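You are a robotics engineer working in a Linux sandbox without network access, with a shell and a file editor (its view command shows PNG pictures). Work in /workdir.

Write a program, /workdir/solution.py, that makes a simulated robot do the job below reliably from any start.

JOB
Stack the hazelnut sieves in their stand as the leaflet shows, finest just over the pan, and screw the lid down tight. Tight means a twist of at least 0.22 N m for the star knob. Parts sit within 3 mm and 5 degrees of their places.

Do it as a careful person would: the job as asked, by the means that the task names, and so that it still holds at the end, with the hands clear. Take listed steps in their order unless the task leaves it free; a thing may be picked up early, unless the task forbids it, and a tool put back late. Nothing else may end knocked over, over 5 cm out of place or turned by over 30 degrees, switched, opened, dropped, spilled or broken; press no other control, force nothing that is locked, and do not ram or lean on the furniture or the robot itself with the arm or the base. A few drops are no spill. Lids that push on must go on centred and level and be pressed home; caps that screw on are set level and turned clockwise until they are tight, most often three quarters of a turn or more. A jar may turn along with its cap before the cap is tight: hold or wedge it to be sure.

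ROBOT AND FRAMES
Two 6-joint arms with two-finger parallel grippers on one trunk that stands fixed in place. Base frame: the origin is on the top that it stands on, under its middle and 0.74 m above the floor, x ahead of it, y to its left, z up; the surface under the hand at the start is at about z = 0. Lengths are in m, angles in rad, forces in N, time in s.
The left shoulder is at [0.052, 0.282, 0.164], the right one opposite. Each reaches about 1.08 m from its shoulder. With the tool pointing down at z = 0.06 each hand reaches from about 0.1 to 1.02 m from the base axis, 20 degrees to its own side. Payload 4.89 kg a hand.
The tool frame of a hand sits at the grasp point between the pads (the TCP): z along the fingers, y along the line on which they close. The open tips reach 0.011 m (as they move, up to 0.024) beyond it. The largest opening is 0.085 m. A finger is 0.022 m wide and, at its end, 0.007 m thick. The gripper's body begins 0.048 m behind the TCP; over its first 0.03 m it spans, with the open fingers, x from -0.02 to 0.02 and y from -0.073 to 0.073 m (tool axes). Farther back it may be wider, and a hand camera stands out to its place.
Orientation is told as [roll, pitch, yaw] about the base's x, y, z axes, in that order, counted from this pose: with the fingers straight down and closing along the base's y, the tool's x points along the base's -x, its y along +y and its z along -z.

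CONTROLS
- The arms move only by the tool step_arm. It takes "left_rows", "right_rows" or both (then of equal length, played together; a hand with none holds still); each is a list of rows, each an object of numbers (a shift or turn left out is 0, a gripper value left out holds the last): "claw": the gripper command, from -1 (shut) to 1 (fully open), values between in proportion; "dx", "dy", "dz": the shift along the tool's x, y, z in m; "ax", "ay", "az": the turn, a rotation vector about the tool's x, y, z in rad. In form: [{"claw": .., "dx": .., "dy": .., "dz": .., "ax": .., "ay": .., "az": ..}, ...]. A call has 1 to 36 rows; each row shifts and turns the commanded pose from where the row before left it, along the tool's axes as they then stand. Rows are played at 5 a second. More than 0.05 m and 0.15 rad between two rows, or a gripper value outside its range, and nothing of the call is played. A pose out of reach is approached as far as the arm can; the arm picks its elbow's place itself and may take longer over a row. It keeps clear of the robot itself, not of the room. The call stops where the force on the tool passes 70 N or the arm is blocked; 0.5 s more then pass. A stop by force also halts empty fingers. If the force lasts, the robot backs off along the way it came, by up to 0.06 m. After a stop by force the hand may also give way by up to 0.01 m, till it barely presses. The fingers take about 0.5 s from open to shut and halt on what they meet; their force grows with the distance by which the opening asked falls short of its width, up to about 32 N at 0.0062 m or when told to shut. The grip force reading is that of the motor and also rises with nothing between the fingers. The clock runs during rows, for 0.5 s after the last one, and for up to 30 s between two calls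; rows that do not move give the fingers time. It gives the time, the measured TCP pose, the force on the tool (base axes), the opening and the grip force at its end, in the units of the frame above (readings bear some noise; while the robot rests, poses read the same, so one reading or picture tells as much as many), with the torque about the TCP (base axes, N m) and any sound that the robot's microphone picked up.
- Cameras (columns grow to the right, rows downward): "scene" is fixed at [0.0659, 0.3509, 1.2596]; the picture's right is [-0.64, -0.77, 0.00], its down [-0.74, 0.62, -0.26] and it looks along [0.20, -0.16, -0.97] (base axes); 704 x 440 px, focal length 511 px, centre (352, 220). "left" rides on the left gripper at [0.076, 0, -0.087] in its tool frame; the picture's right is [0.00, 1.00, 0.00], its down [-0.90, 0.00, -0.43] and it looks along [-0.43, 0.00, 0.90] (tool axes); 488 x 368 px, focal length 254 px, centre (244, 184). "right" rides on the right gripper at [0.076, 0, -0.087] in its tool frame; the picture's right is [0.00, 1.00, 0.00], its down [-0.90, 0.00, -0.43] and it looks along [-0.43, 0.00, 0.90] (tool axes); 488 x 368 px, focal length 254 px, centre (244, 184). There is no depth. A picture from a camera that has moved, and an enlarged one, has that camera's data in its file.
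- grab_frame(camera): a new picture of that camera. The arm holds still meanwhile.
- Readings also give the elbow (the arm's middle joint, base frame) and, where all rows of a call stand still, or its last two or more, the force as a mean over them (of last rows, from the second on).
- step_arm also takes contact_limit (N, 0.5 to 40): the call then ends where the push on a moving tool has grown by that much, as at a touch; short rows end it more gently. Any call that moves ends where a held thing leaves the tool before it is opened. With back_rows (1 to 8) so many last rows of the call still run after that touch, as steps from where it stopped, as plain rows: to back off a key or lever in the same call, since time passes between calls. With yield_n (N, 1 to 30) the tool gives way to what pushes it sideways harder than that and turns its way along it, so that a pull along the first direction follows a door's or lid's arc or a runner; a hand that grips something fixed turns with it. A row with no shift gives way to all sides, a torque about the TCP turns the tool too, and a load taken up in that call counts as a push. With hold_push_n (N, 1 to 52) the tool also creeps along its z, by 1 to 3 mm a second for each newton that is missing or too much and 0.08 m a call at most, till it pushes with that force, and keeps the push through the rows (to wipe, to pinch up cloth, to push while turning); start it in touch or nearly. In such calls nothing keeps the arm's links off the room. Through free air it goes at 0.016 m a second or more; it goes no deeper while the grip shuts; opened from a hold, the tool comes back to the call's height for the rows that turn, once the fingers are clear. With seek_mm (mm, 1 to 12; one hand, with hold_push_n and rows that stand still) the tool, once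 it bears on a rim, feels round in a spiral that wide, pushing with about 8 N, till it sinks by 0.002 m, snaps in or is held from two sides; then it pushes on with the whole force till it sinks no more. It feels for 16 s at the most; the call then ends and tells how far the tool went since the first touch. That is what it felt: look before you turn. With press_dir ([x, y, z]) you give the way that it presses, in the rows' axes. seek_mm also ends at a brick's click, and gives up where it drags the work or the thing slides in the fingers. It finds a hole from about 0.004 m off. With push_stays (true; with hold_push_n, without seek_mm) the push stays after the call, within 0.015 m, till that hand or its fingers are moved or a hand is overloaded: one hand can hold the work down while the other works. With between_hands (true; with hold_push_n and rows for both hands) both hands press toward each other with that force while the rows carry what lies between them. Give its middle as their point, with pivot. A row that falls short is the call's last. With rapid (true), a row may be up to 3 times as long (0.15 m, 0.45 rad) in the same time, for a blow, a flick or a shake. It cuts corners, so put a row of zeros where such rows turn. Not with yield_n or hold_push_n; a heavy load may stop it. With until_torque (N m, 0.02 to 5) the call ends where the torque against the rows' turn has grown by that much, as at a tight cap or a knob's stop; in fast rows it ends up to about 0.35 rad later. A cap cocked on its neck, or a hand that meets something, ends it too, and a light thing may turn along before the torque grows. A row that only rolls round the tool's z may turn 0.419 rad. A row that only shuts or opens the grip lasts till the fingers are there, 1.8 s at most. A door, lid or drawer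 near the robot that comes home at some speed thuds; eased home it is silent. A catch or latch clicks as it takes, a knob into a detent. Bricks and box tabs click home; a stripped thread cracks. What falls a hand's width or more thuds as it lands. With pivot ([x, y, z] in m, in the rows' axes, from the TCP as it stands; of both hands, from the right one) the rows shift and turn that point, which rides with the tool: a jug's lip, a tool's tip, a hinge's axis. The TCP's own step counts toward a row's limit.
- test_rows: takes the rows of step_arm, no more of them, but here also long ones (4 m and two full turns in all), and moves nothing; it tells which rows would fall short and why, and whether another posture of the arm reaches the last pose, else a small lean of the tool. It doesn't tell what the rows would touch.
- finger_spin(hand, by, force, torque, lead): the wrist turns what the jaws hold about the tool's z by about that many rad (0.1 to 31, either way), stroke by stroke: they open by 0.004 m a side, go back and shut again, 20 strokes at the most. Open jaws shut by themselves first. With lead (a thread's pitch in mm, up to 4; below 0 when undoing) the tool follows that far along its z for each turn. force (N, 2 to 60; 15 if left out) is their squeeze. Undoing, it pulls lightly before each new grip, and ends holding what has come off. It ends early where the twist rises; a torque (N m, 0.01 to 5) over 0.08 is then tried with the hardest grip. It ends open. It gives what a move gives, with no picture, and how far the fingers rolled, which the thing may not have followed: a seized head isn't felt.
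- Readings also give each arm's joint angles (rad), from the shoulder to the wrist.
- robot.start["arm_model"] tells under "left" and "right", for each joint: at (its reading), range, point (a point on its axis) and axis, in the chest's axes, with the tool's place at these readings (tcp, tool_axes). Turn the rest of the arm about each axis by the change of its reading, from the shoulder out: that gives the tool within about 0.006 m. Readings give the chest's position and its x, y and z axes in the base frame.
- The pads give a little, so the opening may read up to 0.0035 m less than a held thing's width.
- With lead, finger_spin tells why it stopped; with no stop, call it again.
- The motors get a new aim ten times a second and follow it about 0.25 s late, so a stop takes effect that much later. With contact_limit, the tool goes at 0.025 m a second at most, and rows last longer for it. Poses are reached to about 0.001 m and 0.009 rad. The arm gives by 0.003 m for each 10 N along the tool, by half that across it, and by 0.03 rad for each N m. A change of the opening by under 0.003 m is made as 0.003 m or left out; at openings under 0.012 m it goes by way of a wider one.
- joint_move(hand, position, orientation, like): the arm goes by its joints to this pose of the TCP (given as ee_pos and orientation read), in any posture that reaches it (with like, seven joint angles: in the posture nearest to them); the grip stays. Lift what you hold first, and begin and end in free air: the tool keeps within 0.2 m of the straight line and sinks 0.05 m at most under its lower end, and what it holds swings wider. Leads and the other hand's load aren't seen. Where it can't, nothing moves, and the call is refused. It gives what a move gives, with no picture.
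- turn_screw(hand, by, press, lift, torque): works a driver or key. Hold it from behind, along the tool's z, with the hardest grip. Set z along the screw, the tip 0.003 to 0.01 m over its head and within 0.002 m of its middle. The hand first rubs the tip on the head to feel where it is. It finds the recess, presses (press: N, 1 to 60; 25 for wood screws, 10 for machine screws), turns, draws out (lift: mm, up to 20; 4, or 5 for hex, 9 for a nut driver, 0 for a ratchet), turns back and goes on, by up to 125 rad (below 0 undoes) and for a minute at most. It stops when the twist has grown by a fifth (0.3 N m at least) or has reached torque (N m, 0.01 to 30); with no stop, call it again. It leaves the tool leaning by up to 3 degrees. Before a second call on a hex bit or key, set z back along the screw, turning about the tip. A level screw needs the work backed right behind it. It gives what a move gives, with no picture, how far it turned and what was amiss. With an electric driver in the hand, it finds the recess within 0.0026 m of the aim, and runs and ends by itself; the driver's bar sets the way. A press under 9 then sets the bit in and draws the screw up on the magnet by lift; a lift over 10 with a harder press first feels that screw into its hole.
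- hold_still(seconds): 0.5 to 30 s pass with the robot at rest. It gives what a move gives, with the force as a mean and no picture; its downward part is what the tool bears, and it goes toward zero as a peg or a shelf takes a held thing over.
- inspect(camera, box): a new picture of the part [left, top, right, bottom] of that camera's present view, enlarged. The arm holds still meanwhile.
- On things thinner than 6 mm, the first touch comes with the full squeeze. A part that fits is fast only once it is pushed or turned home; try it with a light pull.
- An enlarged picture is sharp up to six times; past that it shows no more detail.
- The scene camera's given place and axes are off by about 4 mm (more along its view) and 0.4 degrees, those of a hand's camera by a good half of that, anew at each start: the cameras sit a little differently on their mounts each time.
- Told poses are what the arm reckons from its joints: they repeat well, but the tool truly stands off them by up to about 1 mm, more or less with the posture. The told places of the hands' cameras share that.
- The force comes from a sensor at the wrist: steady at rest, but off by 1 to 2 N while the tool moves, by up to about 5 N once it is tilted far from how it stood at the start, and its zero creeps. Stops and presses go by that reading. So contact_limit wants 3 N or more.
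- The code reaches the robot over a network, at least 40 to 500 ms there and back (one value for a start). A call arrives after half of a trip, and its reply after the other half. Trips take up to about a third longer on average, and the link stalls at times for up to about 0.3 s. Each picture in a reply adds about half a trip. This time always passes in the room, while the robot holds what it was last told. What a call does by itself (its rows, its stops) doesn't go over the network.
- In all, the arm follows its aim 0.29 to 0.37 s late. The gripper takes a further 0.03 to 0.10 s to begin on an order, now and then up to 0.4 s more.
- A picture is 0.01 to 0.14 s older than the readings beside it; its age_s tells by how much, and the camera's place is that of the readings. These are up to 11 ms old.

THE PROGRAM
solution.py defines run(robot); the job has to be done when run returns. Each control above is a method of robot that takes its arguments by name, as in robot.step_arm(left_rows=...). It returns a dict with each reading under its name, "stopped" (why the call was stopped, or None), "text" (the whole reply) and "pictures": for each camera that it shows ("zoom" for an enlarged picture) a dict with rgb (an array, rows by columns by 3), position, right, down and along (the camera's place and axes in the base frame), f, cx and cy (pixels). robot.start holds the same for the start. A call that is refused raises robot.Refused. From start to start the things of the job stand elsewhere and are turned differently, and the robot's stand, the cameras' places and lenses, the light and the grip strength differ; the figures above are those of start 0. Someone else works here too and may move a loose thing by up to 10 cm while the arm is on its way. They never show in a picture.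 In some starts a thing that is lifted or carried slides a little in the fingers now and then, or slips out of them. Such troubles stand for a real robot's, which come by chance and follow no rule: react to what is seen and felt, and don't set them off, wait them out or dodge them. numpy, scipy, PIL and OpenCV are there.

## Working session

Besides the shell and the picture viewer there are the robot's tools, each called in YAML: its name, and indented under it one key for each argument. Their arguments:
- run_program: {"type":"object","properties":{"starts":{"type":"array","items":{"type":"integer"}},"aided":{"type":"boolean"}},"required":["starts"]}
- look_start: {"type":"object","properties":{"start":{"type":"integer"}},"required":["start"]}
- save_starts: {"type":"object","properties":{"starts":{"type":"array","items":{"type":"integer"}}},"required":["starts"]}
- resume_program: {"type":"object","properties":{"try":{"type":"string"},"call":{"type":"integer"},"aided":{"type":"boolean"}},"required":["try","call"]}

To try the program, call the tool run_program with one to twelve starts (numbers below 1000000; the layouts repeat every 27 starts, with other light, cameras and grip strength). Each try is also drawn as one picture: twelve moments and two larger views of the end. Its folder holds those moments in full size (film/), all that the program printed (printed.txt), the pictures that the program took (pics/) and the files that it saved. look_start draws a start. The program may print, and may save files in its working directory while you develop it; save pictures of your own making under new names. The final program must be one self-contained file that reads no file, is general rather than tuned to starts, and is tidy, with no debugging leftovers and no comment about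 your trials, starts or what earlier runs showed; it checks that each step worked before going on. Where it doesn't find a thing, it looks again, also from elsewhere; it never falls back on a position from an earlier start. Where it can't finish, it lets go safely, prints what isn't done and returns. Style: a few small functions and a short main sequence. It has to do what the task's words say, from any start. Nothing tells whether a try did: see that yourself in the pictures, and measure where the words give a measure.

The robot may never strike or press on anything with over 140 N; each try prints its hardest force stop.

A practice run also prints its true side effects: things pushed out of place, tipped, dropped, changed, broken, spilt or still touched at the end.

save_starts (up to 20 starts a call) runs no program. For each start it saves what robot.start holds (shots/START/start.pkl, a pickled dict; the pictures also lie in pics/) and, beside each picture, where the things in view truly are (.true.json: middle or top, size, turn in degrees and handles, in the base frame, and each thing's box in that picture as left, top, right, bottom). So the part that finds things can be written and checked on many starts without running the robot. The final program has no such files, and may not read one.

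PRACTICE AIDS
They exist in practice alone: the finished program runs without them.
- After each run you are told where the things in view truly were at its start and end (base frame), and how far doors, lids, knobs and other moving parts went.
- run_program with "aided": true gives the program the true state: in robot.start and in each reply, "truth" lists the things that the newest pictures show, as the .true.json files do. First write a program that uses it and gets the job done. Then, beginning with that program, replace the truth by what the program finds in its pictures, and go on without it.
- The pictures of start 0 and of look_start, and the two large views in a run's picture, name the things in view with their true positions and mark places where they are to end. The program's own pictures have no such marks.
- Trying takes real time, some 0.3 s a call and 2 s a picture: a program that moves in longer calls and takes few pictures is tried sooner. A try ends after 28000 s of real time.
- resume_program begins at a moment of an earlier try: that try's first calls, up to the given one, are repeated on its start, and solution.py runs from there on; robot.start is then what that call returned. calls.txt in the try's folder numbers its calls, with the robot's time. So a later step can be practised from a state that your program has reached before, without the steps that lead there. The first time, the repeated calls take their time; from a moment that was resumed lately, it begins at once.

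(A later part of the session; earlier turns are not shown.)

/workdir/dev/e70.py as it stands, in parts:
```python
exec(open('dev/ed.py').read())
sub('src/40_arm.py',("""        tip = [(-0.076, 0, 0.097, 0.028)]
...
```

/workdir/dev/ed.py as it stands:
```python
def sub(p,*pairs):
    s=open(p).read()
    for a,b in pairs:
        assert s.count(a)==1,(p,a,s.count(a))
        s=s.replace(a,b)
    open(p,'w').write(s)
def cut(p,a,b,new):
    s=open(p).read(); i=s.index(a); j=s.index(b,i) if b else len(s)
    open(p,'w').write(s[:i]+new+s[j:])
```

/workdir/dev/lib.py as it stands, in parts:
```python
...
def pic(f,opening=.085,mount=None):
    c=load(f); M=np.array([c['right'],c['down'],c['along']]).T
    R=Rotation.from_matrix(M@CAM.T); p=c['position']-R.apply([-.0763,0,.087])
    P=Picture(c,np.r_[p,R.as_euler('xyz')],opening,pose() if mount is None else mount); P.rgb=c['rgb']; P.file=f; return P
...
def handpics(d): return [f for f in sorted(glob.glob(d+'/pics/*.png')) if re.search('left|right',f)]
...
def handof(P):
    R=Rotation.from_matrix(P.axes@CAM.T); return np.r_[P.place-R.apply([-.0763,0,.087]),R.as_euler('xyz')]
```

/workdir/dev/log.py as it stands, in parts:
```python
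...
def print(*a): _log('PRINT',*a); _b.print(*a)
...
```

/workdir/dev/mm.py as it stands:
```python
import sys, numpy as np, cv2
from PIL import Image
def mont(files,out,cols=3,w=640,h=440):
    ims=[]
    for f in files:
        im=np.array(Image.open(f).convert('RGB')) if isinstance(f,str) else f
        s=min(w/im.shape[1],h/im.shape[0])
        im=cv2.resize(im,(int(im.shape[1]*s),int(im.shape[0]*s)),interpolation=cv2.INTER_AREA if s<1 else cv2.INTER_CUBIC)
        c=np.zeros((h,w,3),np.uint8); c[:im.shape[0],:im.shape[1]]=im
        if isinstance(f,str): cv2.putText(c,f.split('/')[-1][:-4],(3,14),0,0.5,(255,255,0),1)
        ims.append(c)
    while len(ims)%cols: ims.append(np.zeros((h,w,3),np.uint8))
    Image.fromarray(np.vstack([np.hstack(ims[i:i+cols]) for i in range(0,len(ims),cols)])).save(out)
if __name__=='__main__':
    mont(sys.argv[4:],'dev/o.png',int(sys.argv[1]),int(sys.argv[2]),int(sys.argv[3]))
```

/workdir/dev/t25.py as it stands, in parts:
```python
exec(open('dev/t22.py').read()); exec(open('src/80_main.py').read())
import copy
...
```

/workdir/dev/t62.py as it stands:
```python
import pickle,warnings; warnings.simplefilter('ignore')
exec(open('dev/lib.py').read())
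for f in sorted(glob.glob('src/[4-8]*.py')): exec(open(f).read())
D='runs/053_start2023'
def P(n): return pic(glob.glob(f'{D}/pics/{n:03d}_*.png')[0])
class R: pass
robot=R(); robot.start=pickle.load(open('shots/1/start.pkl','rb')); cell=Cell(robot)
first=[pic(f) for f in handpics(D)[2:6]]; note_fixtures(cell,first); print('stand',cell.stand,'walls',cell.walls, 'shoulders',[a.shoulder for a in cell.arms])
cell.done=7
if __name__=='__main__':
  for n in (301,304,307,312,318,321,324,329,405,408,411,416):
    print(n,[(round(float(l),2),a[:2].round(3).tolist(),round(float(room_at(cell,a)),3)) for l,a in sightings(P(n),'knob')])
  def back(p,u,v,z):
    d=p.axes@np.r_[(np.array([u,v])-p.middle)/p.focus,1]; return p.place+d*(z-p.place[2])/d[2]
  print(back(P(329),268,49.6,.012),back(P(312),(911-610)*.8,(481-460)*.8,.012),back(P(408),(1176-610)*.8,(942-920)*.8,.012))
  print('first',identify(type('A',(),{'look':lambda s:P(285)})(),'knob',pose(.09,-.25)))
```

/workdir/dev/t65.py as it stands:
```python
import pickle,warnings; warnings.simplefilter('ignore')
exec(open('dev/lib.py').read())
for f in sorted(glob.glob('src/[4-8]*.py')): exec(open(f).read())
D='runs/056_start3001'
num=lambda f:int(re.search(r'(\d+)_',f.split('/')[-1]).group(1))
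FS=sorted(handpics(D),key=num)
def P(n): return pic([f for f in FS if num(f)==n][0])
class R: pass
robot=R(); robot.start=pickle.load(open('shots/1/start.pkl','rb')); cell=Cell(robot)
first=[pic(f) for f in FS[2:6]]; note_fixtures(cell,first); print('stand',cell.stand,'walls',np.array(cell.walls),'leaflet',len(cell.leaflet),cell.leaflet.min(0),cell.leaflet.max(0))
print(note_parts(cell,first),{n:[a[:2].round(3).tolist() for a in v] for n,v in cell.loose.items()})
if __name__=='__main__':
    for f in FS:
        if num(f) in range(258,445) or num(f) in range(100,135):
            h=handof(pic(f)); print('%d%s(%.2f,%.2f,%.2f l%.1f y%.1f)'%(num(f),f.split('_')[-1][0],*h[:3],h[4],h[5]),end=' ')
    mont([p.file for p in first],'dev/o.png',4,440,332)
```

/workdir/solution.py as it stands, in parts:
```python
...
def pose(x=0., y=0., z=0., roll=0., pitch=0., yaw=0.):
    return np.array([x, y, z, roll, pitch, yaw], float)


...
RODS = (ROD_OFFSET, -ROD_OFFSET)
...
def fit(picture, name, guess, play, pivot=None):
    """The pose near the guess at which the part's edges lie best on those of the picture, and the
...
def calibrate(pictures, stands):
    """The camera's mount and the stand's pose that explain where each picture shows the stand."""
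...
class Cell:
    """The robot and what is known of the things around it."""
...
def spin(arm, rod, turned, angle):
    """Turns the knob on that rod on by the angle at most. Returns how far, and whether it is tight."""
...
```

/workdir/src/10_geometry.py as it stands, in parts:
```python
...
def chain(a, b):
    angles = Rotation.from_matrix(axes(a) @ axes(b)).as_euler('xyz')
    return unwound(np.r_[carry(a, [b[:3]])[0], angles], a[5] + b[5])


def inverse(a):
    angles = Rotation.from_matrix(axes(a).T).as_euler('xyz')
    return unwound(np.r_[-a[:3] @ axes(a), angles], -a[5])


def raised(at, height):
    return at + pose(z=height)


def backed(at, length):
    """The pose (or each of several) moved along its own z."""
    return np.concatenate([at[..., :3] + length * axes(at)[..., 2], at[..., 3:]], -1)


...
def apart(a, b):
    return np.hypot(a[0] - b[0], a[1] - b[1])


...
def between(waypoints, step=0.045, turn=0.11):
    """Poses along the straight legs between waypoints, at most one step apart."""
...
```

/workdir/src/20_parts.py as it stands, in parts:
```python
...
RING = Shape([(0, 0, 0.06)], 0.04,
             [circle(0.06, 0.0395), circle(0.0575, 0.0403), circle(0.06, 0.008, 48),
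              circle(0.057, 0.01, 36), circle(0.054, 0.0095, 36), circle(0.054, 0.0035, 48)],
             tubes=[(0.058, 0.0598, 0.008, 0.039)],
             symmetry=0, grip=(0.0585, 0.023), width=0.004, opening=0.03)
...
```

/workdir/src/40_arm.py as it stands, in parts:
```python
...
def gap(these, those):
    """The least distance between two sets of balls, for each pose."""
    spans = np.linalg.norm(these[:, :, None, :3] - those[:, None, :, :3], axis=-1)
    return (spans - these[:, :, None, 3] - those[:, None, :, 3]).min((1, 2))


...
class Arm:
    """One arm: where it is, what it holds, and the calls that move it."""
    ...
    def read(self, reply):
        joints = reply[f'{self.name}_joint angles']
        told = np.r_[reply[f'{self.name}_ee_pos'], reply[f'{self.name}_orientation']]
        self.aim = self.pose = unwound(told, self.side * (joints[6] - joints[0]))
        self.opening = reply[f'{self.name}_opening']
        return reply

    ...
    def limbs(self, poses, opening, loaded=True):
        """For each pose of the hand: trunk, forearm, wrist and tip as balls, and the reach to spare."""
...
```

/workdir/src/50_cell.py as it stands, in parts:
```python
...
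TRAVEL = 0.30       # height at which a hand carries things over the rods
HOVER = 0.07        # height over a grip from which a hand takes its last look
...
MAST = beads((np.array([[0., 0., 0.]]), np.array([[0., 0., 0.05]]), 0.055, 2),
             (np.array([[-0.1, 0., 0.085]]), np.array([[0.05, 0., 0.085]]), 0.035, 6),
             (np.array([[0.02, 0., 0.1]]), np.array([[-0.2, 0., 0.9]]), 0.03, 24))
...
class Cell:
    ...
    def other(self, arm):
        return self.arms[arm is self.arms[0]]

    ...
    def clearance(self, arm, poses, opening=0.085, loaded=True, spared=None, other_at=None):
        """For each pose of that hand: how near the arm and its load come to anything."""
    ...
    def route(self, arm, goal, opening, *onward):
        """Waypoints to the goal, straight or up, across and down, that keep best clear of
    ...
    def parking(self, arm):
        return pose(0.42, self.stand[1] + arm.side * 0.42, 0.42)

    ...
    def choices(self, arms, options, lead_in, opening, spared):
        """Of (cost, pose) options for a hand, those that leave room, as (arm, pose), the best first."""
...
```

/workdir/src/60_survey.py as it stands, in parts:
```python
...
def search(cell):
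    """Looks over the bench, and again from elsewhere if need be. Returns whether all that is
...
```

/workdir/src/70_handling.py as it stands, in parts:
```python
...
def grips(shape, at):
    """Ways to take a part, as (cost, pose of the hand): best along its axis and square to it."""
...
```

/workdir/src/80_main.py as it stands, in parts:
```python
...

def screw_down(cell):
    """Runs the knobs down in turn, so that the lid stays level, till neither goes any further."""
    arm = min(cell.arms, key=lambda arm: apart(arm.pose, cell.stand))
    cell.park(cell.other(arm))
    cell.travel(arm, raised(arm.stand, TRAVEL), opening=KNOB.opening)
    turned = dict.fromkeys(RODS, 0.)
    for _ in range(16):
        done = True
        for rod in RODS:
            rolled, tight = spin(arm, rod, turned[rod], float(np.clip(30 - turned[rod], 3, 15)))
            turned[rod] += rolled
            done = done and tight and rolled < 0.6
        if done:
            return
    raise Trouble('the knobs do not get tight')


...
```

run_program:
  starts: [3001,3028,3013,3040]

```text
start 3001: the program ran to its end; ended at 1374 s after 488 calls; force stops 0; side effects: none; picture: runs/061_start3001/film.png
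truly, at the start (base frame, m): sieve pan middle [0.524, -0.065, 0.02], turned -103.0 degrees; red sieve middle [0.271, -0.292, 0.02], turned 70.0 degrees; yellow sieve middle [0.406, 0.683, 0.02], turned -153.0 degrees; green sieve middle [0.235, -0.048, 0.02], turned -81.0 degrees; blue sieve middle [0.573, 0.119, 0.02], turned 53.0 degrees; sieve lid middle [0.392, 0.41, 0.019], turned 162.0 degrees; star knob middle [0.266, 0.186, 0.01], turned 15.0 degrees; star knob middle [0.441, -0.207, 0.01], turned -50.0 degrees; leaflet middle [0.659, 0.494, 0.133], turned -86.0 degrees
truly, at the end (base frame, m): sieve pan middle [0.38, 0.17, 0.05], turned -47.0 degrees; red sieve middle [0.381, 0.17, 0.082], turned -78.0 degrees; yellow sieve middle [0.38, 0.17, 0.114], turned 87.0 degrees; green sieve middle [0.38, 0.17, 0.146], turned -125.0 degrees; blue sieve middle [0.38, 0.171, 0.178], turned 23.0 degrees; sieve lid middle [0.38, 0.17, 0.209], turned 90.0 degrees; star knob middle [0.38, 0.248, 0.216], turned -54.0 degrees; star knob middle [0.38, 0.092, 0.216], turned -39.0 degrees; leaflet middle [0.659, 0.494, 0.133], turned -86.0 degrees
Trouble at step 2: no hand has room to get there.
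Trouble at step 3: it does not go down on its seat.
Trouble at step 5: it is not where it was.
The sieves are stacked and the lid is tight.

start 3028: the program ran to its end; ended at 869 s after 295 calls; force stops 0; side effects: none; picture: runs/061_start3028/film.png
truly, at the start (base frame, m): sieve pan middle [0.524, -0.065, 0.02], turned -103.0 degrees; red sieve middle [0.271, -0.292, 0.02], turned 70.0 degrees; yellow sieve middle [0.406, 0.683, 0.02], turned -153.0 degrees; green sieve middle [0.235, -0.048, 0.02], turned -81.0 degrees; blue sieve middle [0.573, 0.119, 0.02], turned 53.0 degrees; sieve lid middle [0.392, 0.41, 0.019], turned 162.0 degrees; star knob middle [0.265, 0.186, 0.01], turned 15.0 degrees; star knob middle [0.441, -0.207, 0.01], turned -50.0 degrees; leaflet middle [0.659, 0.494, 0.133], turned -86.0 degrees
truly, at the end (base frame, m): sieve pan middle [0.38, 0.17, 0.05], turned -46.0 degrees; red sieve middle [0.38, 0.17, 0.082], turned 56.0 degrees; yellow sieve middle [0.38, 0.17, 0.114], turned 73.0 degrees; green sieve middle [0.379, 0.171, 0.146], turned -124.0 degrees; blue sieve middle [0.379, 0.17, 0.178], turned 24.0 degrees; sieve lid middle [0.379, 0.17, 0.209], turned 90.0 degrees; star knob middle [0.38, 0.248, 0.216], turned -67.0 degrees; star knob middle [0.38, 0.092, 0.216], turned -32.0 degrees; leaflet middle [0.659, 0.494, 0.133], turned -86.0 degrees
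The sieves are stacked and the lid is tight.

start 3013: the program ran to its end; ended at 923 s after 308 calls; force stops 0; side effects: none; picture: runs/061_start3013/film.png
truly, at the start (base frame, m): sieve pan middle [0.401, -0.401, 0.02], turned 33.0 degrees; red sieve middle [0.515, -0.101, 0.02], turned 149.0 degrees; yellow sieve middle [0.392, 0.4, 0.02], turned 110.0 degrees; green sieve middle [0.065, -0.242, 0.02], turned 52.0 degrees; sieve lid middle [0.412, 0.142, 0.019], turned 117.0 degrees; star knob middle [0.297, -0.2, 0.01], turned -172.0 degrees; star knob middle [0.308, -0.262, 0.01], turned -97.0 degrees; leaflet middle [0.661, 0.252, 0.133], turned -90.0 degrees
truly, at the end (base frame, m): sieve pan middle [0.33, -0.08, 0.05], turned 124.0 degrees; red sieve middle [0.33, -0.08, 0.082], turned -165.0 degrees; yellow sieve middle [0.33, -0.08, 0.114], turned 5.0 degrees; green sieve middle [0.329, -0.08, 0.146], turned 114.0 degrees; blue sieve middle [0.329, -0.079, 0.178], turned -136.0 degrees; sieve lid middle [0.329, -0.079, 0.209], turned 90.0 degrees; star knob middle [0.33, -0.158, 0.216], turned 85.0 degrees; star knob middle [0.33, -0.002, 0.216], turned -171.0 degrees; leaflet middle [0.661, 0.252, 0.133], turned -90.0 degrees
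The sieves are stacked and the lid is tight.

start 3040: the program ran to its end; ended at 888 s after 301 calls; force stops 0; side effects: none; picture: runs/061_start3040/film.png
truly, at the start (base frame, m): sieve pan middle [0.401, -0.401, 0.02], turned 33.0 degrees; red sieve middle [0.515, -0.101, 0.02], turned 149.0 degrees; yellow sieve middle [0.392, 0.4, 0.02], turned 110.0 degrees; blue sieve middle [0.209, 0.133, 0.02], turned -135.0 degrees; sieve lid middle [0.412, 0.142, 0.019], turned 117.0 degrees; star knob middle [0.297, -0.2, 0.01], turned -172.0 degrees; star knob middle [0.308, -0.262, 0.01], turned -97.0 degrees; leaflet middle [0.661, 0.252, 0.133], turned -90.0 degrees
truly, at the end (base frame, m): sieve pan middle [0.329, -0.08, 0.05], turned 125.0 degrees; red sieve middle [0.329, -0.08, 0.082], turned -165.0 degrees; yellow sieve middle [0.329, -0.079, 0.114], turned 4.0 degrees; green sieve middle [0.329, -0.079, 0.146], turned 115.0 degrees; blue sieve middle [0.329, -0.079, 0.178], turned -135.0 degrees; sieve lid middle [0.329, -0.079, 0.209], turned 90.0 degrees; star knob middle [0.33, -0.158, 0.216], turned 107.0 degrees; star knob middle [0.33, -0.002, 0.216], turned -171.0 degrees; leaflet middle [0.661, 0.252, 0.133], turned -90.0 degrees
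The sieves are stacked and the lid is tight.
```

```bash
cd /workdir; md5sum solution.py; cp solution.py good_061.py; cat runs/061_start3001/printed.txt; ls runs/061_start3001 runs/061_start3001/film
```

```text
f753c7a3e705ad2dfbf14b997316590e  solution.py
Trouble at step 2: no hand has room to get there.
Trouble at step 3: it does not go down on its seat.
Trouble at step 5: it is not where it was.
The sieves are stacked and the lid is tight.
runs/061_start3001:
calls.txt
film
film.png
pics
printed.txt
solution.py

runs/061_start3001/film:
00_0s.png
01_37s.png
02_81s.png
03_105s.png
04_182s.png
05_256s.png
06_360s.png
07_499s.png
08_808s.png
09_947s.png
10_1136s.png
11_1374s.png
```

View /workdir/runs/061_start3001/film.png

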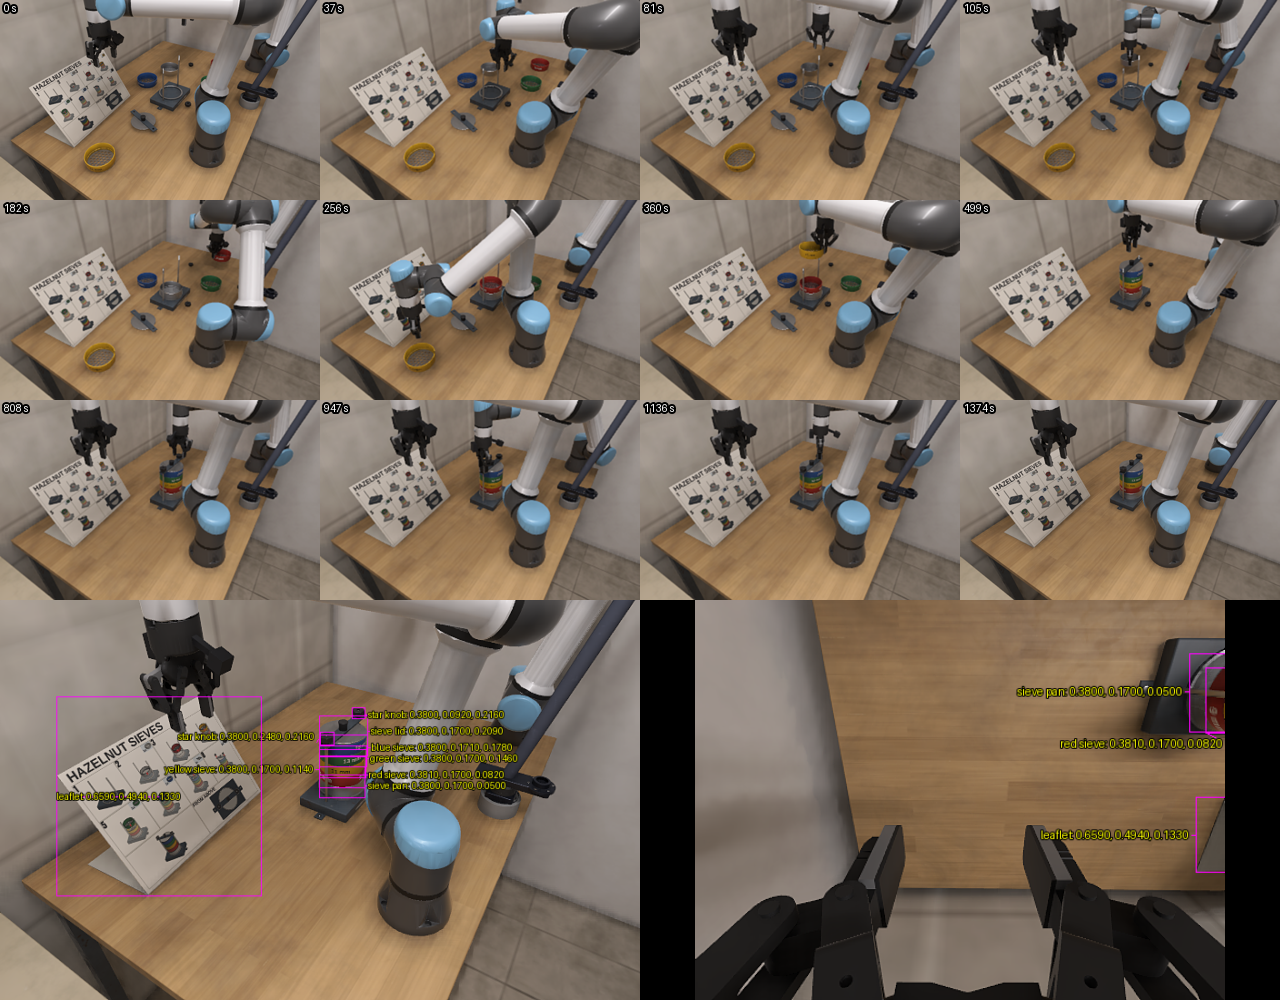

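```bash
cd /workdir; python3 - <<'E'
import re
L=[l.split() for l in open('runs/061_start3001/calls.txt')]
L=[l for l in L if l and l[0].isdigit()]
t=0
for l in L:
    d=float(l[1])-t; t=float(l[1])
    if d>7: print(l[0],l[1],l[3],'+%.0f'%d,end=' | ')
E
echo; cat > dev/t72.py <<'E'
import pickle,warnings,sys; warnings.simplefilter('ignore')
exec(open('dev/lib.py').read())
D=sys.argv[1]
num=lambda f:int(re.search(r'(\d+)_',f.split('/')[-1]).group(1))
for f in sorted(handpics(D),key=num):
    h=handof(pic(f)); print('%d%s(%.2f,%.2f,%.2f l%.1f y%.1f)'%(num(f),f.split('_')[-1][0],*h[:3],h[4],h[5]),end=' ')
E
python3 dev/t72.py runs/061_start3001
```

```text
26 37.3 step_arm +8 | 44 81.0 step_arm +8 | 84 181.6 test_rows +30 | 158 293.1 step_arm +8 | 360 628.7 finger_spin +53 | 364 688.1 finger_spin +52 | 368 748.4 finger_spin +53 | 372 808.5 finger_spin +53 | 376 833.3 finger_spin +17 | 380 854.0 finger_spin +17 | 384 875.6 finger_spin +17 | 388 896.9 finger_spin +17 | 392 917.5 finger_spin +16 | 396 941.1 finger_spin +18 | 400 962.7 finger_spin +16 | 404 978.8 finger_spin +12 | 408 1015.8 finger_spin +33 | 412 1032.3 finger_spin +13 | 416 1051.0 finger_spin +15 | 420 1066.8 finger_spin +12 | 424 1085.4 finger_spin +15 | 428 1101.7 finger_spin +13 | 432 1120.2 finger_spin +15 | 436 1136.3 finger_spin +13 | 440 1151.9 finger_spin +12 | 444 1170.7 finger_spin +15 | 448 1188.0 finger_spin +12 | 452 1218.2 finger_spin +26 | 456 1256.6 finger_spin +33 | 460 1272.8 finger_spin +12 | 464 1309.5 finger_spin +33 | 468 1326.7 finger_spin +13 | 472 1342.0 finger_spin +12 | 476 1358.1 finger_spin +13 | 
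0l(0.49,0.49,0.35 l-0.0 y-0.0) 0r(0.39,-0.00,0.37 l-0.0 y-0.0) 3l(0.50,0.27,0.50 l0.4 y0.0) 6r(0.50,-0.27,0.50 l0.4 y-0.0) 10l(0.40,0.06,0.50 l0.4 y-0.0) 15r(0.40,-0.06,0.50 l0.4 y-0.0) 24l(0.36,0.17,0.30 l0.0 y-0.0) 28l(0.32,0.17,0.13 l-0.0 y1.6) 34l(0.32,0.17,0.13 l-0.0 y-1.6) 38l(0.40,0.17,0.30 l-0.0 y-2.7) 45r(0.36,0.17,0.30 l-0.0 y0.0) 49r(0.32,0.17,0.13 l0.0 y1.6) 53r(0.32,0.17,0.13 l-0.0 y-1.6) 58r(0.40,0.17,0.30 l0.0 y2.7) 63r(0.49,-0.01,0.11 l-0.0 y0.5) 68r(0.50,-0.01,0.04 l-0.0 y0.5) 70r(0.50,-0.01,0.04 l-0.0 y0.5) 72r(0.50,-0.01,0.11 l-0.0 y0.5) 76r(0.32,0.17,0.30 l-0.0 y1.6) 79r(0.32,0.17,0.10 l-0.0 y1.6) 85r(0.32,0.17,0.07 l-0.0 y1.6) 88r(0.32,0.17,0.13 l-0.0 y1.6) 95l(0.30,-0.24,0.11 l0.0 y-0.5) 100l(0.30,-0.24,0.04 l-0.0 y-0.5) 102l(0.30,-0.24,0.04 l-0.0 y-0.5) 104l(0.30,-0.24,0.11 l-0.0 y-0.5) 116l(0.50,0.27,0.50 l0.4 y-0.0) 119r(0.50,-0.27,0.50 l0.4 y0.0) 123l(0.40,0.06,0.50 l0.4 y0.0) 128r(0.40,-0.06,0.50 l0.4 y-0.0) 136l(0.30,0.53,0.10 l0.2 y1.0) 140l(0.29,0.53,0.04 l0.2 y1.0) 143l(0.29,0.53,0.04 l0.2 y1.1) 145l(0.30,0.54,0.11 l0.2 y1.1) 148l(0.32,0.17,0.30 l0.2 y-1.6) 150l(0.32,0.17,0.13 l0.1 y-1.6) 155l(0.32,0.17,0.10 l0.1 y-1.6) 158l(0.32,0.17,0.17 l0.1 y-1.6) 162l(0.45,0.63,0.10 l0.0 y0.8) 166l(0.45,0.64,0.04 l-0.0 y0.8) 168l(0.45,0.64,0.03 l-0.0 y0.8) 170l(0.45,0.64,0.11 l-0.0 y0.8) 174l(0.44,0.17,0.30 l-0.0 y1.6) 176l(0.44,0.17,0.17 l0.0 y1.6) 180l(0.44,0.17,0.14 l0.0 y1.6) 182l(0.44,0.17,0.16 l0.0 y1.6) 187l(0.44,0.17,0.14 l0.0 y1.6) 199l(0.32,0.15,0.21 l-0.0 y-1.3) 203l(0.32,0.15,0.21 l-0.0 y-1.3) 206l(0.50,0.27,0.50 l0.4 y-0.0) 209r(0.50,-0.27,0.50 l0.4 y-0.0) 212l(0.40,0.06,0.50 l0.4 y0.0) 217r(0.40,-0.06,0.50 l0.4 y0.0) 225l(0.50,0.49,0.11 l-0.0 y0.5) 229l(0.50,0.50,0.04 l-0.0 y0.5) 231l(0.50,0.50,0.04 l-0.0 y0.5) 233l(0.50,0.50,0.11 l-0.0 y0.5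) 237l(0.33,0.15,0.30 l-0.0 y-1.3) 239l(0.33,0.15,0.16 l-0.0 y-1.3) 243l(0.33,0.15,0.13 l-0.0 y-1.3) 246l(0.33,0.15,0.20 l-0.0 y-1.3) 249l(0.28,-0.01,0.11 l0.0 y-0.8) 254l(0.28,-0.01,0.04 l0.0 y-0.8) 256l(0.28,-0.01,0.04 l-0.0 y-0.8) 258l(0.28,-0.01,0.11 l-0.0 y-0.8) 261l(0.44,0.17,0.30 l-0.0 y-1.6) 263l(0.44,0.17,0.20 l-0.0 y-1.6) 267l(0.44,0.17,0.16 l-0.0 y-1.6) 271l(0.44,0.17,0.23 l-0.0 y-1.6) 274l(0.59,0.17,0.11 l-0.0 y-0.3) 278l(0.59,0.17,0.04 l-0.0 y-0.3) 285l(0.50,0.27,0.50 l0.4 y-0.0) 288r(0.50,-0.27,0.50 l0.4 y-0.0) 291l(0.40,0.06,0.50 l0.4 y-0.0) 296r(0.40,-0.06,0.50 l0.4 y-0.0) 303l(0.57,0.11,0.11 l0.0 y-0.3) 308l(0.57,0.11,0.04 l-0.0 y-0.3) 310l(0.57,0.11,0.04 l-0.0 y-0.3) 312l(0.57,0.11,0.11 l0.0 y-0.3) 315l(0.42,0.21,0.30 l-0.0 y-0.8) 317l(0.42,0.21,0.23 l-0.0 y-0.8) 321l(0.42,0.21,0.19 l0.0 y-0.8) 324l(0.42,0.21,0.26 l0.0 y-0.8) 328l(0.40,0.41,0.11 l-0.0 y1.3) 332l(0.40,0.41,0.04 l-0.0 y1.3) 334l(0.39,0.41,0.04 l-0.0 y1.3) 336l(0.39,0.41,0.11 l-0.0 y1.3) 340l(0.38,0.17,0.27 l-0.0 y-0.0) 344l(0.38,0.17,0.24 l-0.0 y-0.0) 347l(0.38,0.17,0.31 l-0.0 y-0.0) 351l(0.25,0.18,0.10 l-0.2 y0.5) 355l(0.27,0.18,0.03 l-0.2 y0.5) 357l(0.27,0.18,0.03 l-0.2 y0.5) 359l(0.25,0.18,0.10 l-0.2 y0.5) 363l(0.38,0.25,0.28 l-0.2 y0.0) 369l(0.38,0.25,0.24 l-0.2 y0.0) 372l(0.38,0.25,0.31 l-0.2 y0.0) 377r(0.44,-0.21,0.10 l0.0 y0.0) 381r(0.44,-0.21,0.03 l-0.0 y0.1) 383r(0.44,-0.21,0.03 l-0.0 y0.1) 385r(0.44,-0.21,0.10 l-0.0 y0.1) 390r(0.38,0.09,0.27 l-0.0 y0.7) 395r(0.38,0.09,0.24 l-0.0 y0.8) 398r(0.38,0.09,0.31 l-0.0 y0.8) 537l(0.38,0.25,0.31 l-0.0 y-1.0) 540l(0.38,0.09,0.31 l0.0 y-1.0) 
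```

```bash
cd /workdir; for d in runs/05[1-6]_* runs/061_*; do echo -n "$(basename $d):$(grep -c finger_spin $d/calls.txt) "; done; echo; sed -n 370,378p runs/061_start3001/calls.txt; python3 - <<'E'
exec(open('dev/lib.py').read())
num=lambda f:int(re.search(r'(\d+)_',f.split('/')[-1]).group(1))
print([f for f in handpics('runs/061_start3001') if num(f)>530])
E
cat dev/t64.py | cut -c1-300; cat dev/log.py
```

```text
051_start2000:12 051_start2001:14 051_start2002:12 051_start2003:12 051_start2004:12 051_start2005:12 051_start2006:12 051_start2007:12 051_start2008:14 051_start2009:12 051_start2010:14 051_start2011:12 052_start2012:12 052_start2013:12 052_start2014:12 052_start2015:12 052_start2016:12 052_start2017:12 052_start2018:12 052_start2019:12 053_start2020:12 053_start2021:12 053_start2022:12 053_start2023:0 053_start2024:12 053_start2025:16 053_start2026:14 054_start2023:0 055_start2023:12 056_start3000:14 056_start3001:0 056_start3002:12 056_start3003:12 056_start3004:16 056_start3005:12 056_start3006:12 056_start3007:12 056_start3019:12 056_start3022:12 061_start3001:30 061_start3013:12 061_start3028:12 061_start3040:12 
370 750.4 s step_arm
371 755.4 s step_arm
372 808.5 s finger_spin
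373 809.5 s step_arm
374 810.3 s step_arm
375 816.0 s step_arm
376 833.3 s finger_spin
377 834.3 s step_arm
378 835.1 s step_arm
['runs/061_start3001/pics/537_left.png', 'runs/061_start3001/pics/540_left.png']
__name__='x'; exec(open('dev/t62.py').read())
fs=handpics(D)[6:14]; out={}
for name in ('left','right'):
    ps=[pic(f,.03) for f in fs if name in f]
    st=[fit(p,'stand',cell.stand,pose(.012,.012,.008,yaw=.05)) for p in ps]; print(name,[round(q,2) for _,q in st])
    out[name]=calibrate(ps,[s for s,_ in st]); print(out[name])
pickle.dump(dict(cal=out,walls=cell.walls,leaflet=cell.leaflet,model=robot.start['arm_model']),open('dev/state2023.pkl','wb'))


import warnings as _w; _w.simplefilter('ignore')
import builtins as _b, traceback as _tb, sys as _s, pickle as _pk
np.set_printoptions(precision=4,suppress=True,linewidth=200)
_f=open('log.txt','w'); _T=[0.]; _N=[1]; _fits=[]
def _log(*a): _b.print('%6.1f'%_T[0],*a,file=_f,flush=True)
def print(*a): _log('PRINT',*a); _b.print(*a)
_call=Arm.call
def _c(self,control,**k):
    z0=self.pose.copy(); ld=self.load
    try: r=_call(self,control,**k); _T[0]=r['time']
    except Trouble as e: _log('   LOST',ld,self.name,z0[:3],'->',self.pose[:3],len(list(k.values())[0]),e); raise
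    o={a:b for a,b in k.items() if not a.endswith('rows')}
    heard=[l for l in r['text'].split('\n') if 'heard' in l]
    if r['stopped'] or o or heard:
        _log('   ',self.name,{a:(np.round(b,2).tolist() if not isinstance(b,str) else b) for a,b in o.items()},'->',self.pose,'op %.4f'%self.opening,'F',np.round(r[self.name+'_contact_force'],1),(r['stopped'] or '')[:60],heard or '',r.get('fingers rolled',''))
    return r
Arm.call=_c
_look=Arm.look
def _l(self):
    p=_look(self); _N[0]+=1; p.n=_N[0]; p.hand=self.pose.copy(); p.opening=self.opening; p.arm=self.name; return p
Arm.look=_l
_fit=fit
def fit(picture,name,guess,play,pivot=None):
    f,q=_fit(picture,name,guess,play,pivot)
    who='<'.join([n for n in [_s._getframe(i).f_code.co_name for i in (1,2,3)] if n not in('examine','fit')][:2])
    _fits.append(dict(n=picture.n,name=name,guess=guess.copy(),play=play,pivot=pivot,found=f.copy(),q=q,hand=picture.hand,opening=picture.opening,mount=picture.mount,who=who))
    many='identify' in who and name=='knob' and play[3]>0
    if many: _fits.pop()
    if name!='stand' and not many: _log('  fit#%d'%picture.n,who,name,'q %.2f'%q,f,'d',np.round((f-guess)*1000,1),'op %.4f'%picture.opening)
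    return f,q
_np=note_parts
def note_parts(cell,pictures):
    r=_np(cell,pictures); _log('parts',r,{n:[a[[0,1,5]].round(3).tolist() for a in v] for n,v in cell.loose.items() if v}); return r
_ms=measure_stand
def measure_stand(cell,arm):
    _ms(cell,arm); _log('calib',arm.name,arm.mount,arm.stand[[0,1,5]])
_ch=Cell.approach
def _cho(self,*a,**k):
    arm,at=_ch(self,*a,**k); _log('approach',arm.name,at); return arm,at
Cell.approach=_cho
_re=Arm.reaches
def _rea(self,*w):
    ok=_re(self,*w)
    if not ok: _log('   unreachable',self.name,len(w),w[-1])
    return ok
Arm.reaches=_rea
_id=identify
def identify(arm,name,at):
    import time; t=time.process_time(); f=_id(arm,name,at); _log('identified',name,f,'tilt %.2f'%tilt(f),'%.1f s'%(time.process_time()-t))
    _fits.append(dict(_fits[-1],found=f.copy(),guess=at.copy(),who='identified')); return f
_run=run
def run(robot):
    try: _run(robot)
    except Exception: _log(_tb.format_exc()); _b.print('CRASH, see log')
    _log('END',__import__('resource').getrusage(0).ru_maxrss//1024,'MB'); _pk.dump(_fits,open('fits.pkl','wb'))
```

```bash
cd /workdir; cat > dev/t73.py <<'E'
import pickle,warnings,sys; warnings.simplefilter('ignore')
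exec(open('dev/lib.py').read())
D=sys.argv[1]
num=lambda f:int(re.search(r'(\d+)_',f.split('/')[-1]).group(1))
fs=sorted(handpics(D),key=num)[6:14]; S=pose(*map(float,sys.argv[2:4])); out={}
for name in ('left','right'):
    ps=[pic(f,.03) for f in fs if name in f]
    st=[fit(p,'stand',S,pose(.012,.012,.008,yaw=.05)) for p in ps]
    out[name]=[a.round(5).tolist() for a in calibrate(ps,[s for s,_ in st])]
print(out)
E
CAL=$(python3 dev/t73.py runs/061_start3001 0.38 0.17); echo $CAL; cat > dev/main_spin.py <<E

def run(robot):
    robot.start['arm_model']={'left':{'point':[[.06,.42,0]]},'right':{'point':[[.06,-.42,0]]}}
    cell=Cell(robot); cal=$CAL
    for arm in cell.arms: arm.mount,arm.stand=map(np.array,cal[arm.name])
    arm=cell.arms[1]; fs=robot.finger_spin
    def spy(**k):
        r=fs(**k); print(k['by'],{a:r[a] for a in r if a.startswith('right') and 'joint' not in a and 'elbow' not in a},r['fingers rolled'],r['stopped'],[l for l in r['text'].split('\n') if not re.match('left|right|chest|time|fingers rolled',l)]); return r
    import re
    robot.finger_spin=spy
    turned=dict.fromkeys(RODS,30.)
    for _ in range(9):
        for rod in RODS:
            rolled,tight=spin(arm,rod,turned[rod],3.); turned[rod]+=rolled
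    print(turned)
E
cat src/*.py dev/main_spin.py > solution.py
```

```text
{'left': [[0.00186, -0.00096, -0.00075, -0.00153, -0.00106, 0.00046], [0.38048, 0.16986, 0.0, 0.0, 0.0, 0.00079]], 'right': [[0.00156, -0.00488, -0.00217, 6e-05, 0.00285, 0.00015], [0.38004, 0.16996, 0.0, 0.0, 0.0, -0.00089]]}
```

resume_program:
  try: "061_start3001"
  call: 374

```text
start 3001: the program ran to its end; ended at 1218 s after 72 calls; force stops 0; side effects: none; picture: runs/062_start3001/film.png
truly, at the start (base frame, m): sieve pan middle [0.524, -0.065, 0.02], turned -103.0 degrees; red sieve middle [0.271, -0.292, 0.02], turned 70.0 degrees; yellow sieve middle [0.406, 0.683, 0.02], turned -153.0 degrees; green sieve middle [0.235, -0.048, 0.02], turned -81.0 degrees; blue sieve middle [0.573, 0.119, 0.02], turned 53.0 degrees; sieve lid middle [0.392, 0.41, 0.019], turned 162.0 degrees; star knob middle [0.266, 0.186, 0.01], turned 15.0 degrees; star knob middle [0.441, -0.207, 0.01], turned -50.0 degrees; leaflet middle [0.659, 0.494, 0.133], turned -86.0 degrees
truly, at the end (base frame, m): sieve pan middle [0.38, 0.17, 0.05], turned -47.0 degrees; red sieve middle [0.381, 0.17, 0.082], turned -78.0 degrees; yellow sieve middle [0.38, 0.17, 0.114], turned 87.0 degrees; green sieve middle [0.38, 0.17, 0.146], turned -125.0 degrees; blue sieve middle [0.38, 0.171, 0.178], turned 23.0 degrees; sieve lid middle [0.38, 0.17, 0.209], turned 90.0 degrees; star knob middle [0.38, 0.248, 0.216], turned -52.0 degrees; star knob middle [0.38, 0.092, 0.216], turned -37.0 degrees; leaflet middle [0.659, 0.494, 0.133], turned -86.0 degrees
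.1} 0.157 the twist at the wrist rose to the torque asked for ['strokes: 2', 'stopped: the twist at the wrist rose to the torque asked for']
3.0 {'right_ee_pos': [0.38, 0.2477, 0.2355], 'right_orientation': [-0.007, -0.005, 0.201], 'right_contact_force': [1.0, 0.0, -0.6], 'right_mean force': [0.87, -0.13, -0.58], 'right_ft_torque': [0.0, 0.15, -0.01], 'right_opening': 0.0497, 'right_gripper_force': 0.0} 2.618 the twist at the wrist rose to the torque asked for ['strokes: 4', 'stopped: the twist at the wrist rose to the torque asked for']
3.0 {'right_ee_pos': [0.3798, 0.0916, 0.2353], 'right_orientation': [0.0, 0.002, 0.536], 'right_contact_force': [1.0, -0.5, 0.1], 'right_mean force': [0.86, -0.75, 0.13], 'right_ft_torque': [0.05, 0.15, 0.0], 'right_opening': 0.0499, 'right_gripper_force': 0.0} 0.157 the twist at the wrist rose to the torque asked for ['strokes: 2', 'stopped: the twist at the wrist rose to the torque asked for']
3.0 {'right_ee_pos': [0.3799, 0.2475, 0.235], 'right_orientation': [-0.002, 0.002, 0.153], 'right_contact_force': [1.0, -0.6, 0.3], 'right_mean force': [0.81, -0.63, 0.3], 'right_ft_torque': [0.08, 0.15, -0.02], 'right_opening': 0.0489, 'right_gripper_force': 0.1} 2.618 the twist at the wrist rose to the torque asked for ['strokes: 5', 'stopped: the twist at the wrist rose to the torque asked for']
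3.0 {'right_ee_pos': [0.3797, 0.0917, 0.2354], 'right_orientation': [-0.002, 0.002, 0.523], 'right_contact_force': [1.1, -0.6, 0.6], 'right_mean force': [0.96, -0.52, 0.62], 'right_ft_torque': [0.07, 0.16, -0.01], 'right_opening': 0.0499, 'right_gripper_force': 0.0} 0.157 the twist at the wrist rose to the torque asked for ['strokes: 2', 'stopped: the twist at the wrist rose to the torque asked for']
3.0 {'right_ee_pos': [0.38, 0.2477, 0.2354], 'right_orientation': [-0.005, -0.002, 0.899], 'right_contact_force': [1.2, -0.9, -0.1], 'right_mean force': [0.99, -0.95, -0.15], 'right_ft_torque': [0.12, 0.17, -0.01], 'right_opening': 0.0491, 'right_gripper_force': 0.0} 0.0 the twist at the wrist rose to the torque asked for ['strokes: 2', 'stopped: the twist at the wrist rose to the torque asked for']
3.0 {'right_ee_pos': [0.3801, 0.0918, 0.2356], 'right_orientation': [-0.002, 0.003, -0.22], 'right_contact_force': [0.6, -0.6, -0.1], 'right_mean force': [1.01, -0.92, -0.2], 'right_ft_torque': [0.06, 0.09, -0.01], 'right_opening': 0.0499, 'right_gripper_force': 0.0} 3.002 None ['strokes: 4']
{0.078: 47.00000000000001, -0.078: 41.83299999999999}
```

```bash
cd /workdir; cp good_061.py solution.py; md5sum solution.py; python3 - <<'E'
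import re
for l in open('runs/062_start3001/printed.txt'):
    m=re.search(r"ee_pos': (\[.*?\]).*orientation': (\[.*?\]).*opening': ([\d.]+).*\} (.*)",l)
    print(*(m.groups() if m else [l]))
E
grep finger_spin runs/062_start3001/calls.txt | tail -18 | tr '\n' ' '
```

```text
f753c7a3e705ad2dfbf14b997316590e  solution.py
[0.38, 0.2477, 0.2347] [0.0, 0.004, 0.037] 0.0484 3.002 None ['strokes: 3']
[0.3797, 0.0917, 0.2349] [-0.007, -0.005, -0.119] 0.0484 3.002 None ['strokes: 3']
[0.3796, 0.2474, 0.2355] [0.007, -0.002, 0.037] 0.0489 3.002 None ['strokes: 3']
[0.3801, 0.0915, 0.2344] [0.005, -0.002, -0.117] 0.0491 3.002 None ['strokes: 3']
[0.3804, 0.2473, 0.235] [0.002, -0.002, -0.452] 0.0499 1.798 the twist at the wrist rose to the torque asked for ['strokes: 3', 'stopped: the twist at the wrist rose to the torque asked for']
[0.3795, 0.0919, 0.2346] [-0.003, 0.0, -0.95] 0.0499 2.042 the twist at the wrist rose to the torque asked for ['strokes: 3', 'stopped: the twist at the wrist rose to the torque asked for']
[0.3797, 0.2477, 0.2338] [-0.001, 0.004, 0.221] 0.0497 2.635 the twist at the wrist rose to the torque asked for ['strokes: 6', 'stopped: the twist at the wrist rose to the torque asked for']
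[0.3793, 0.0913, 0.2353] [-0.001, -0.002, 0.606] 0.0499 0.157 the twist at the wrist rose to the torque asked for ['strokes: 2', 'stopped: the twist at the wrist rose to the torque asked for']
[0.3806, 0.2476, 0.2353] [-0.004, 0.0, 0.231] 0.0497 0.611 the twist at the wrist rose to the torque asked for ['strokes: 2', 'stopped: the twist at the wrist rose to the torque asked for']
[0.3799, 0.0915, 0.235] [0.0, 0.0, 0.513] 0.0504 0.157 the twist at the wrist rose to the torque asked for ['strokes: 2', 'stopped: the twist at the wrist rose to the torque asked for']
[0.3806, 0.2479, 0.2352] [-0.002, -0.004, 0.238] 0.0491 0.716 the twist at the wrist rose to the torque asked for ['strokes: 2', 'stopped: the twist at the wrist rose to the torque asked for']
[0.3803, 0.0918, 0.2353] [0.002, 0.0, 0.517] 0.0504 0.157 the twist at the wrist rose to the torque asked for ['strokes: 2', 'stopped: the twist at the wrist rose to the torque asked for']
[0.38, 0.2477, 0.2355] [-0.007, -0.005, 0.201] 0.0497 2.618 the twist at the wrist rose to the torque asked for ['strokes: 4', 'stopped: the twist at the wrist rose to the torque asked for']
[0.3798, 0.0916, 0.2353] [0.0, 0.002, 0.536] 0.0499 0.157 the twist at the wrist rose to the torque asked for ['strokes: 2', 'stopped: the twist at the wrist rose to the torque asked for']
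[0.3799, 0.2475, 0.235] [-0.002, 0.002, 0.153] 0.0489 2.618 the twist at the wrist rose to the torque asked for ['strokes: 5', 'stopped: the twist at the wrist rose to the torque asked for']
[0.3797, 0.0917, 0.2354] [-0.002, 0.002, 0.523] 0.0499 0.157 the twist at the wrist rose to the torque asked for ['strokes: 2', 'stopped: the twist at the wrist rose to the torque asked for']
[0.38, 0.2477, 0.2354] [-0.005, -0.002, 0.899] 0.0491 0.0 the twist at the wrist rose to the torque asked for ['strokes: 2', 'stopped: the twist at the wrist rose to the torque asked for']
[0.3801, 0.0918, 0.2356] [-0.002, 0.003, -0.22] 0.0499 3.002 None ['strokes: 4']
{0.078: 47.00000000000001, -0.078: 41.83299999999999}

376 833.3 s finger_spin 380 854.2 s finger_spin 384 875.8 s finger_spin 388 896.2 s finger_spin 392 916.5 s finger_spin 396 939.2 s finger_spin 400 986.9 s finger_spin 404 1003.4 s finger_spin 408 1021.0 s finger_spin 412 1037.2 s finger_spin 416 1055.0 s finger_spin 420 1071.7 s finger_spin 424 1100.2 s finger_spin 428 1116.7 s finger_spin 432 1153.3 s finger_spin 436 1169.5 s finger_spin 440 1184.9 s finger_spin 444 1216.1 s finger_spin 
```

```bash
cd /workdir; python3 - <<'E'
exec(open('dev/ed.py').read())
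sub('src/80_main.py' if 'def screw_down' in open('src/80_main.py').read() else 'src/70_handling.py',
('''    """Runs the knobs down in turn, so that the lid stays level, till neither goes any further."""
''','''    """Runs the knobs down in turn, so that the lid stays level. Tightening one may ease the other,
    so each has to bear the full twist three times."""
'''),
('''    turned = dict.fromkeys(RODS, 0.)
    for _ in range(16):
        done = True
''','''    turned, borne = dict.fromkeys(RODS, 0.), dict.fromkeys(RODS, 0)
    for _ in range(16):
'''),
('''            done = done and tight and rolled < 0.6
        if done:
''','''            borne[rod] += tight
        if min(borne.values()) >= 3:
'''))
E
cat > dev/t74.py <<'E'
__name__='x'
exec(open('dev/t65.py').read())
cell.stand=pose(0.38,0.17); cell.done=1; cell.loose['pan']=[]; at=cell.loose['red'].pop()
l,r=cell.arms; r.pose=r.aim=cell.parking(r); r.opening=.03
l.pose=l.aim=pose(0.30,-0.24,0.107,yaw=-0.52); l.opening=0.004; l.load='red'; l.held=chain(inverse(pose(0.30,-0.24,0.037,yaw=-0.52)),pose(0.271,-0.292))
Arm.reaches=lambda *a:True
def parts(arm,p):
    trunk,forearm,wrist,tip,spare=arm.limbs(p[None],0.03); o=cell.other(arm)
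    others=np.concatenate([*o.limbs(o.pose[None],o.opening)[:4],MAST],1); links=np.concatenate([trunk[:,6:],forearm,wrist],1)
    return np.array([spare,gap(wrist,trunk),gap(tip,trunk),gap(links,others),gap(tip,others),cell.clearance(arm,p[None],0.03)]).ravel().round(3)
for z in (0.037,0.107,0.15,0.2,0.25,0.3): print(z,parts(l,pose(0.30,-0.24,z,yaw=-0.52)))
print(cell.route(l,pose(0.32,0.17,0.30,yaw=-1.57),0.03))
for a in cell.arms:
    a.load=None
cell.loose['red']=[at]
for a in cell.arms: a.pose=a.aim=raised(cell.stand,.3)
for a in cell.arms:
    ch=cell.choices([a],list(grips(RING,at)),lambda h:backed(h,HOVER),RING.opening,at)
    for arm,h in ch[:3]: print(arm.name,h.round(2),cell.clearance(arm,np.array([h,backed(h,HOVER)]),0.03,False,at,cell.parking(cell.other(arm))))
E
python3 dev/t74.py
```

```text
stand [ 0.3795  0.1712  0.      0.      0.     -0.0005] walls [ 0.833 -0.483  0.827] leaflet 132 [0.592 0.298 0.02  0.07 ] [0.816 0.81  0.02  0.27 ]
True {'red': [[0.272, -0.286]], 'yellow': [[0.408, 0.674]], 'green': [[0.236, -0.046]], 'blue': [[0.572, 0.118]], 'lid': [[0.392, 0.414]], 'pan': [[0.52, -0.062]], 'knob': [[0.264, 0.186], [0.436, -0.202]]}
0.037 [0.22  0.277 0.43  0.102 0.113 0.062]
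0.107 [0.202 0.275 0.419 0.071 0.115 0.031]
0.15 [ 0.188  0.274  0.412  0.033  0.101 -0.007]
0.2 [ 0.168  0.273  0.401 -0.008  0.092 -0.048]
0.25 [ 0.146  0.272  0.387 -0.022  0.062 -0.062]
0.3 [ 0.12   0.272  0.372 -0.023  0.05  -0.063]
[array([ 0.32,  0.17,  0.3 ,  0.  ,  0.  , -1.57])]
left [ 0.3  -0.24  0.04  0.    0.   -0.52] [0.0613 0.0298]
left [ 0.29 -0.23  0.04  0.    0.   -0.26] [0.0703 0.039 ]
left [ 0.27 -0.23  0.04  0.    0.   -0.  ] [0.0526 0.0458]
right [ 0.33 -0.27  0.04  0.    0.   -1.31] [0.019  0.0143]
right [ 0.33 -0.27  0.04  0.    0.    1.83] [0.019  0.0143]
right [ 0.3  -0.24  0.04  0.    0.2  -0.52] [0.0177 0.0154]
```

```bash
cd /workdir; cat >> dev/t74.py <<'E'
print('---')
cell.loose['red']=[]; r.pose=r.aim=cell.parking(r)
l.pose=l.aim=pose(0.30,-0.24,0.107,yaw=-0.52); l.load='red'
def lifted(arm,at,height,out):
    away=(at[:2]-arm.shoulder[:2])/apart(at,arm.shoulder); return np.r_[at[:2]+out*away,max(at[2],height),at[3:]]
for goal in (pose(0.32,0.17,0.30,yaw=-1.57),pose(0.44,0.17,0.30,yaw=1.57)):
  print('direct',cell.clearance(l,between([l.aim,goal],0.02),0.03).min())
  for out in (-0.15,-0.2,-0.25,-0.3):
    s=lifted(l,l.aim,TRAVEL,out); print(out,s.round(2),cell.clearance(l,between([l.aim,s,goal],0.02),0.03).min().round(4))
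E
python3 dev/t74.py | sed -n '/---/,$p'
```

```text
---
direct 0.02379224069342748
-0.15 [ 0.25 -0.1   0.3   0.    0.   -0.52] -0.0001
-0.2 [ 0.23 -0.05  0.3   0.    0.   -0.52] 0.011
-0.25 [ 0.21 -0.01  0.3   0.    0.   -0.52] 0.0181
-0.3 [ 0.2   0.04  0.3   0.    0.   -0.52] 0.0229
direct 0.01125144081910135
-0.15 [ 0.25 -0.1   0.3   0.    0.   -0.52] -0.0001
-0.2 [ 0.23 -0.05  0.3   0.    0.   -0.52] 0.011
-0.25 [ 0.21 -0.01  0.3   0.    0.   -0.52] 0.0181
-0.3 [ 0.2   0.04  0.3   0.    0.   -0.52] 0.0229
```

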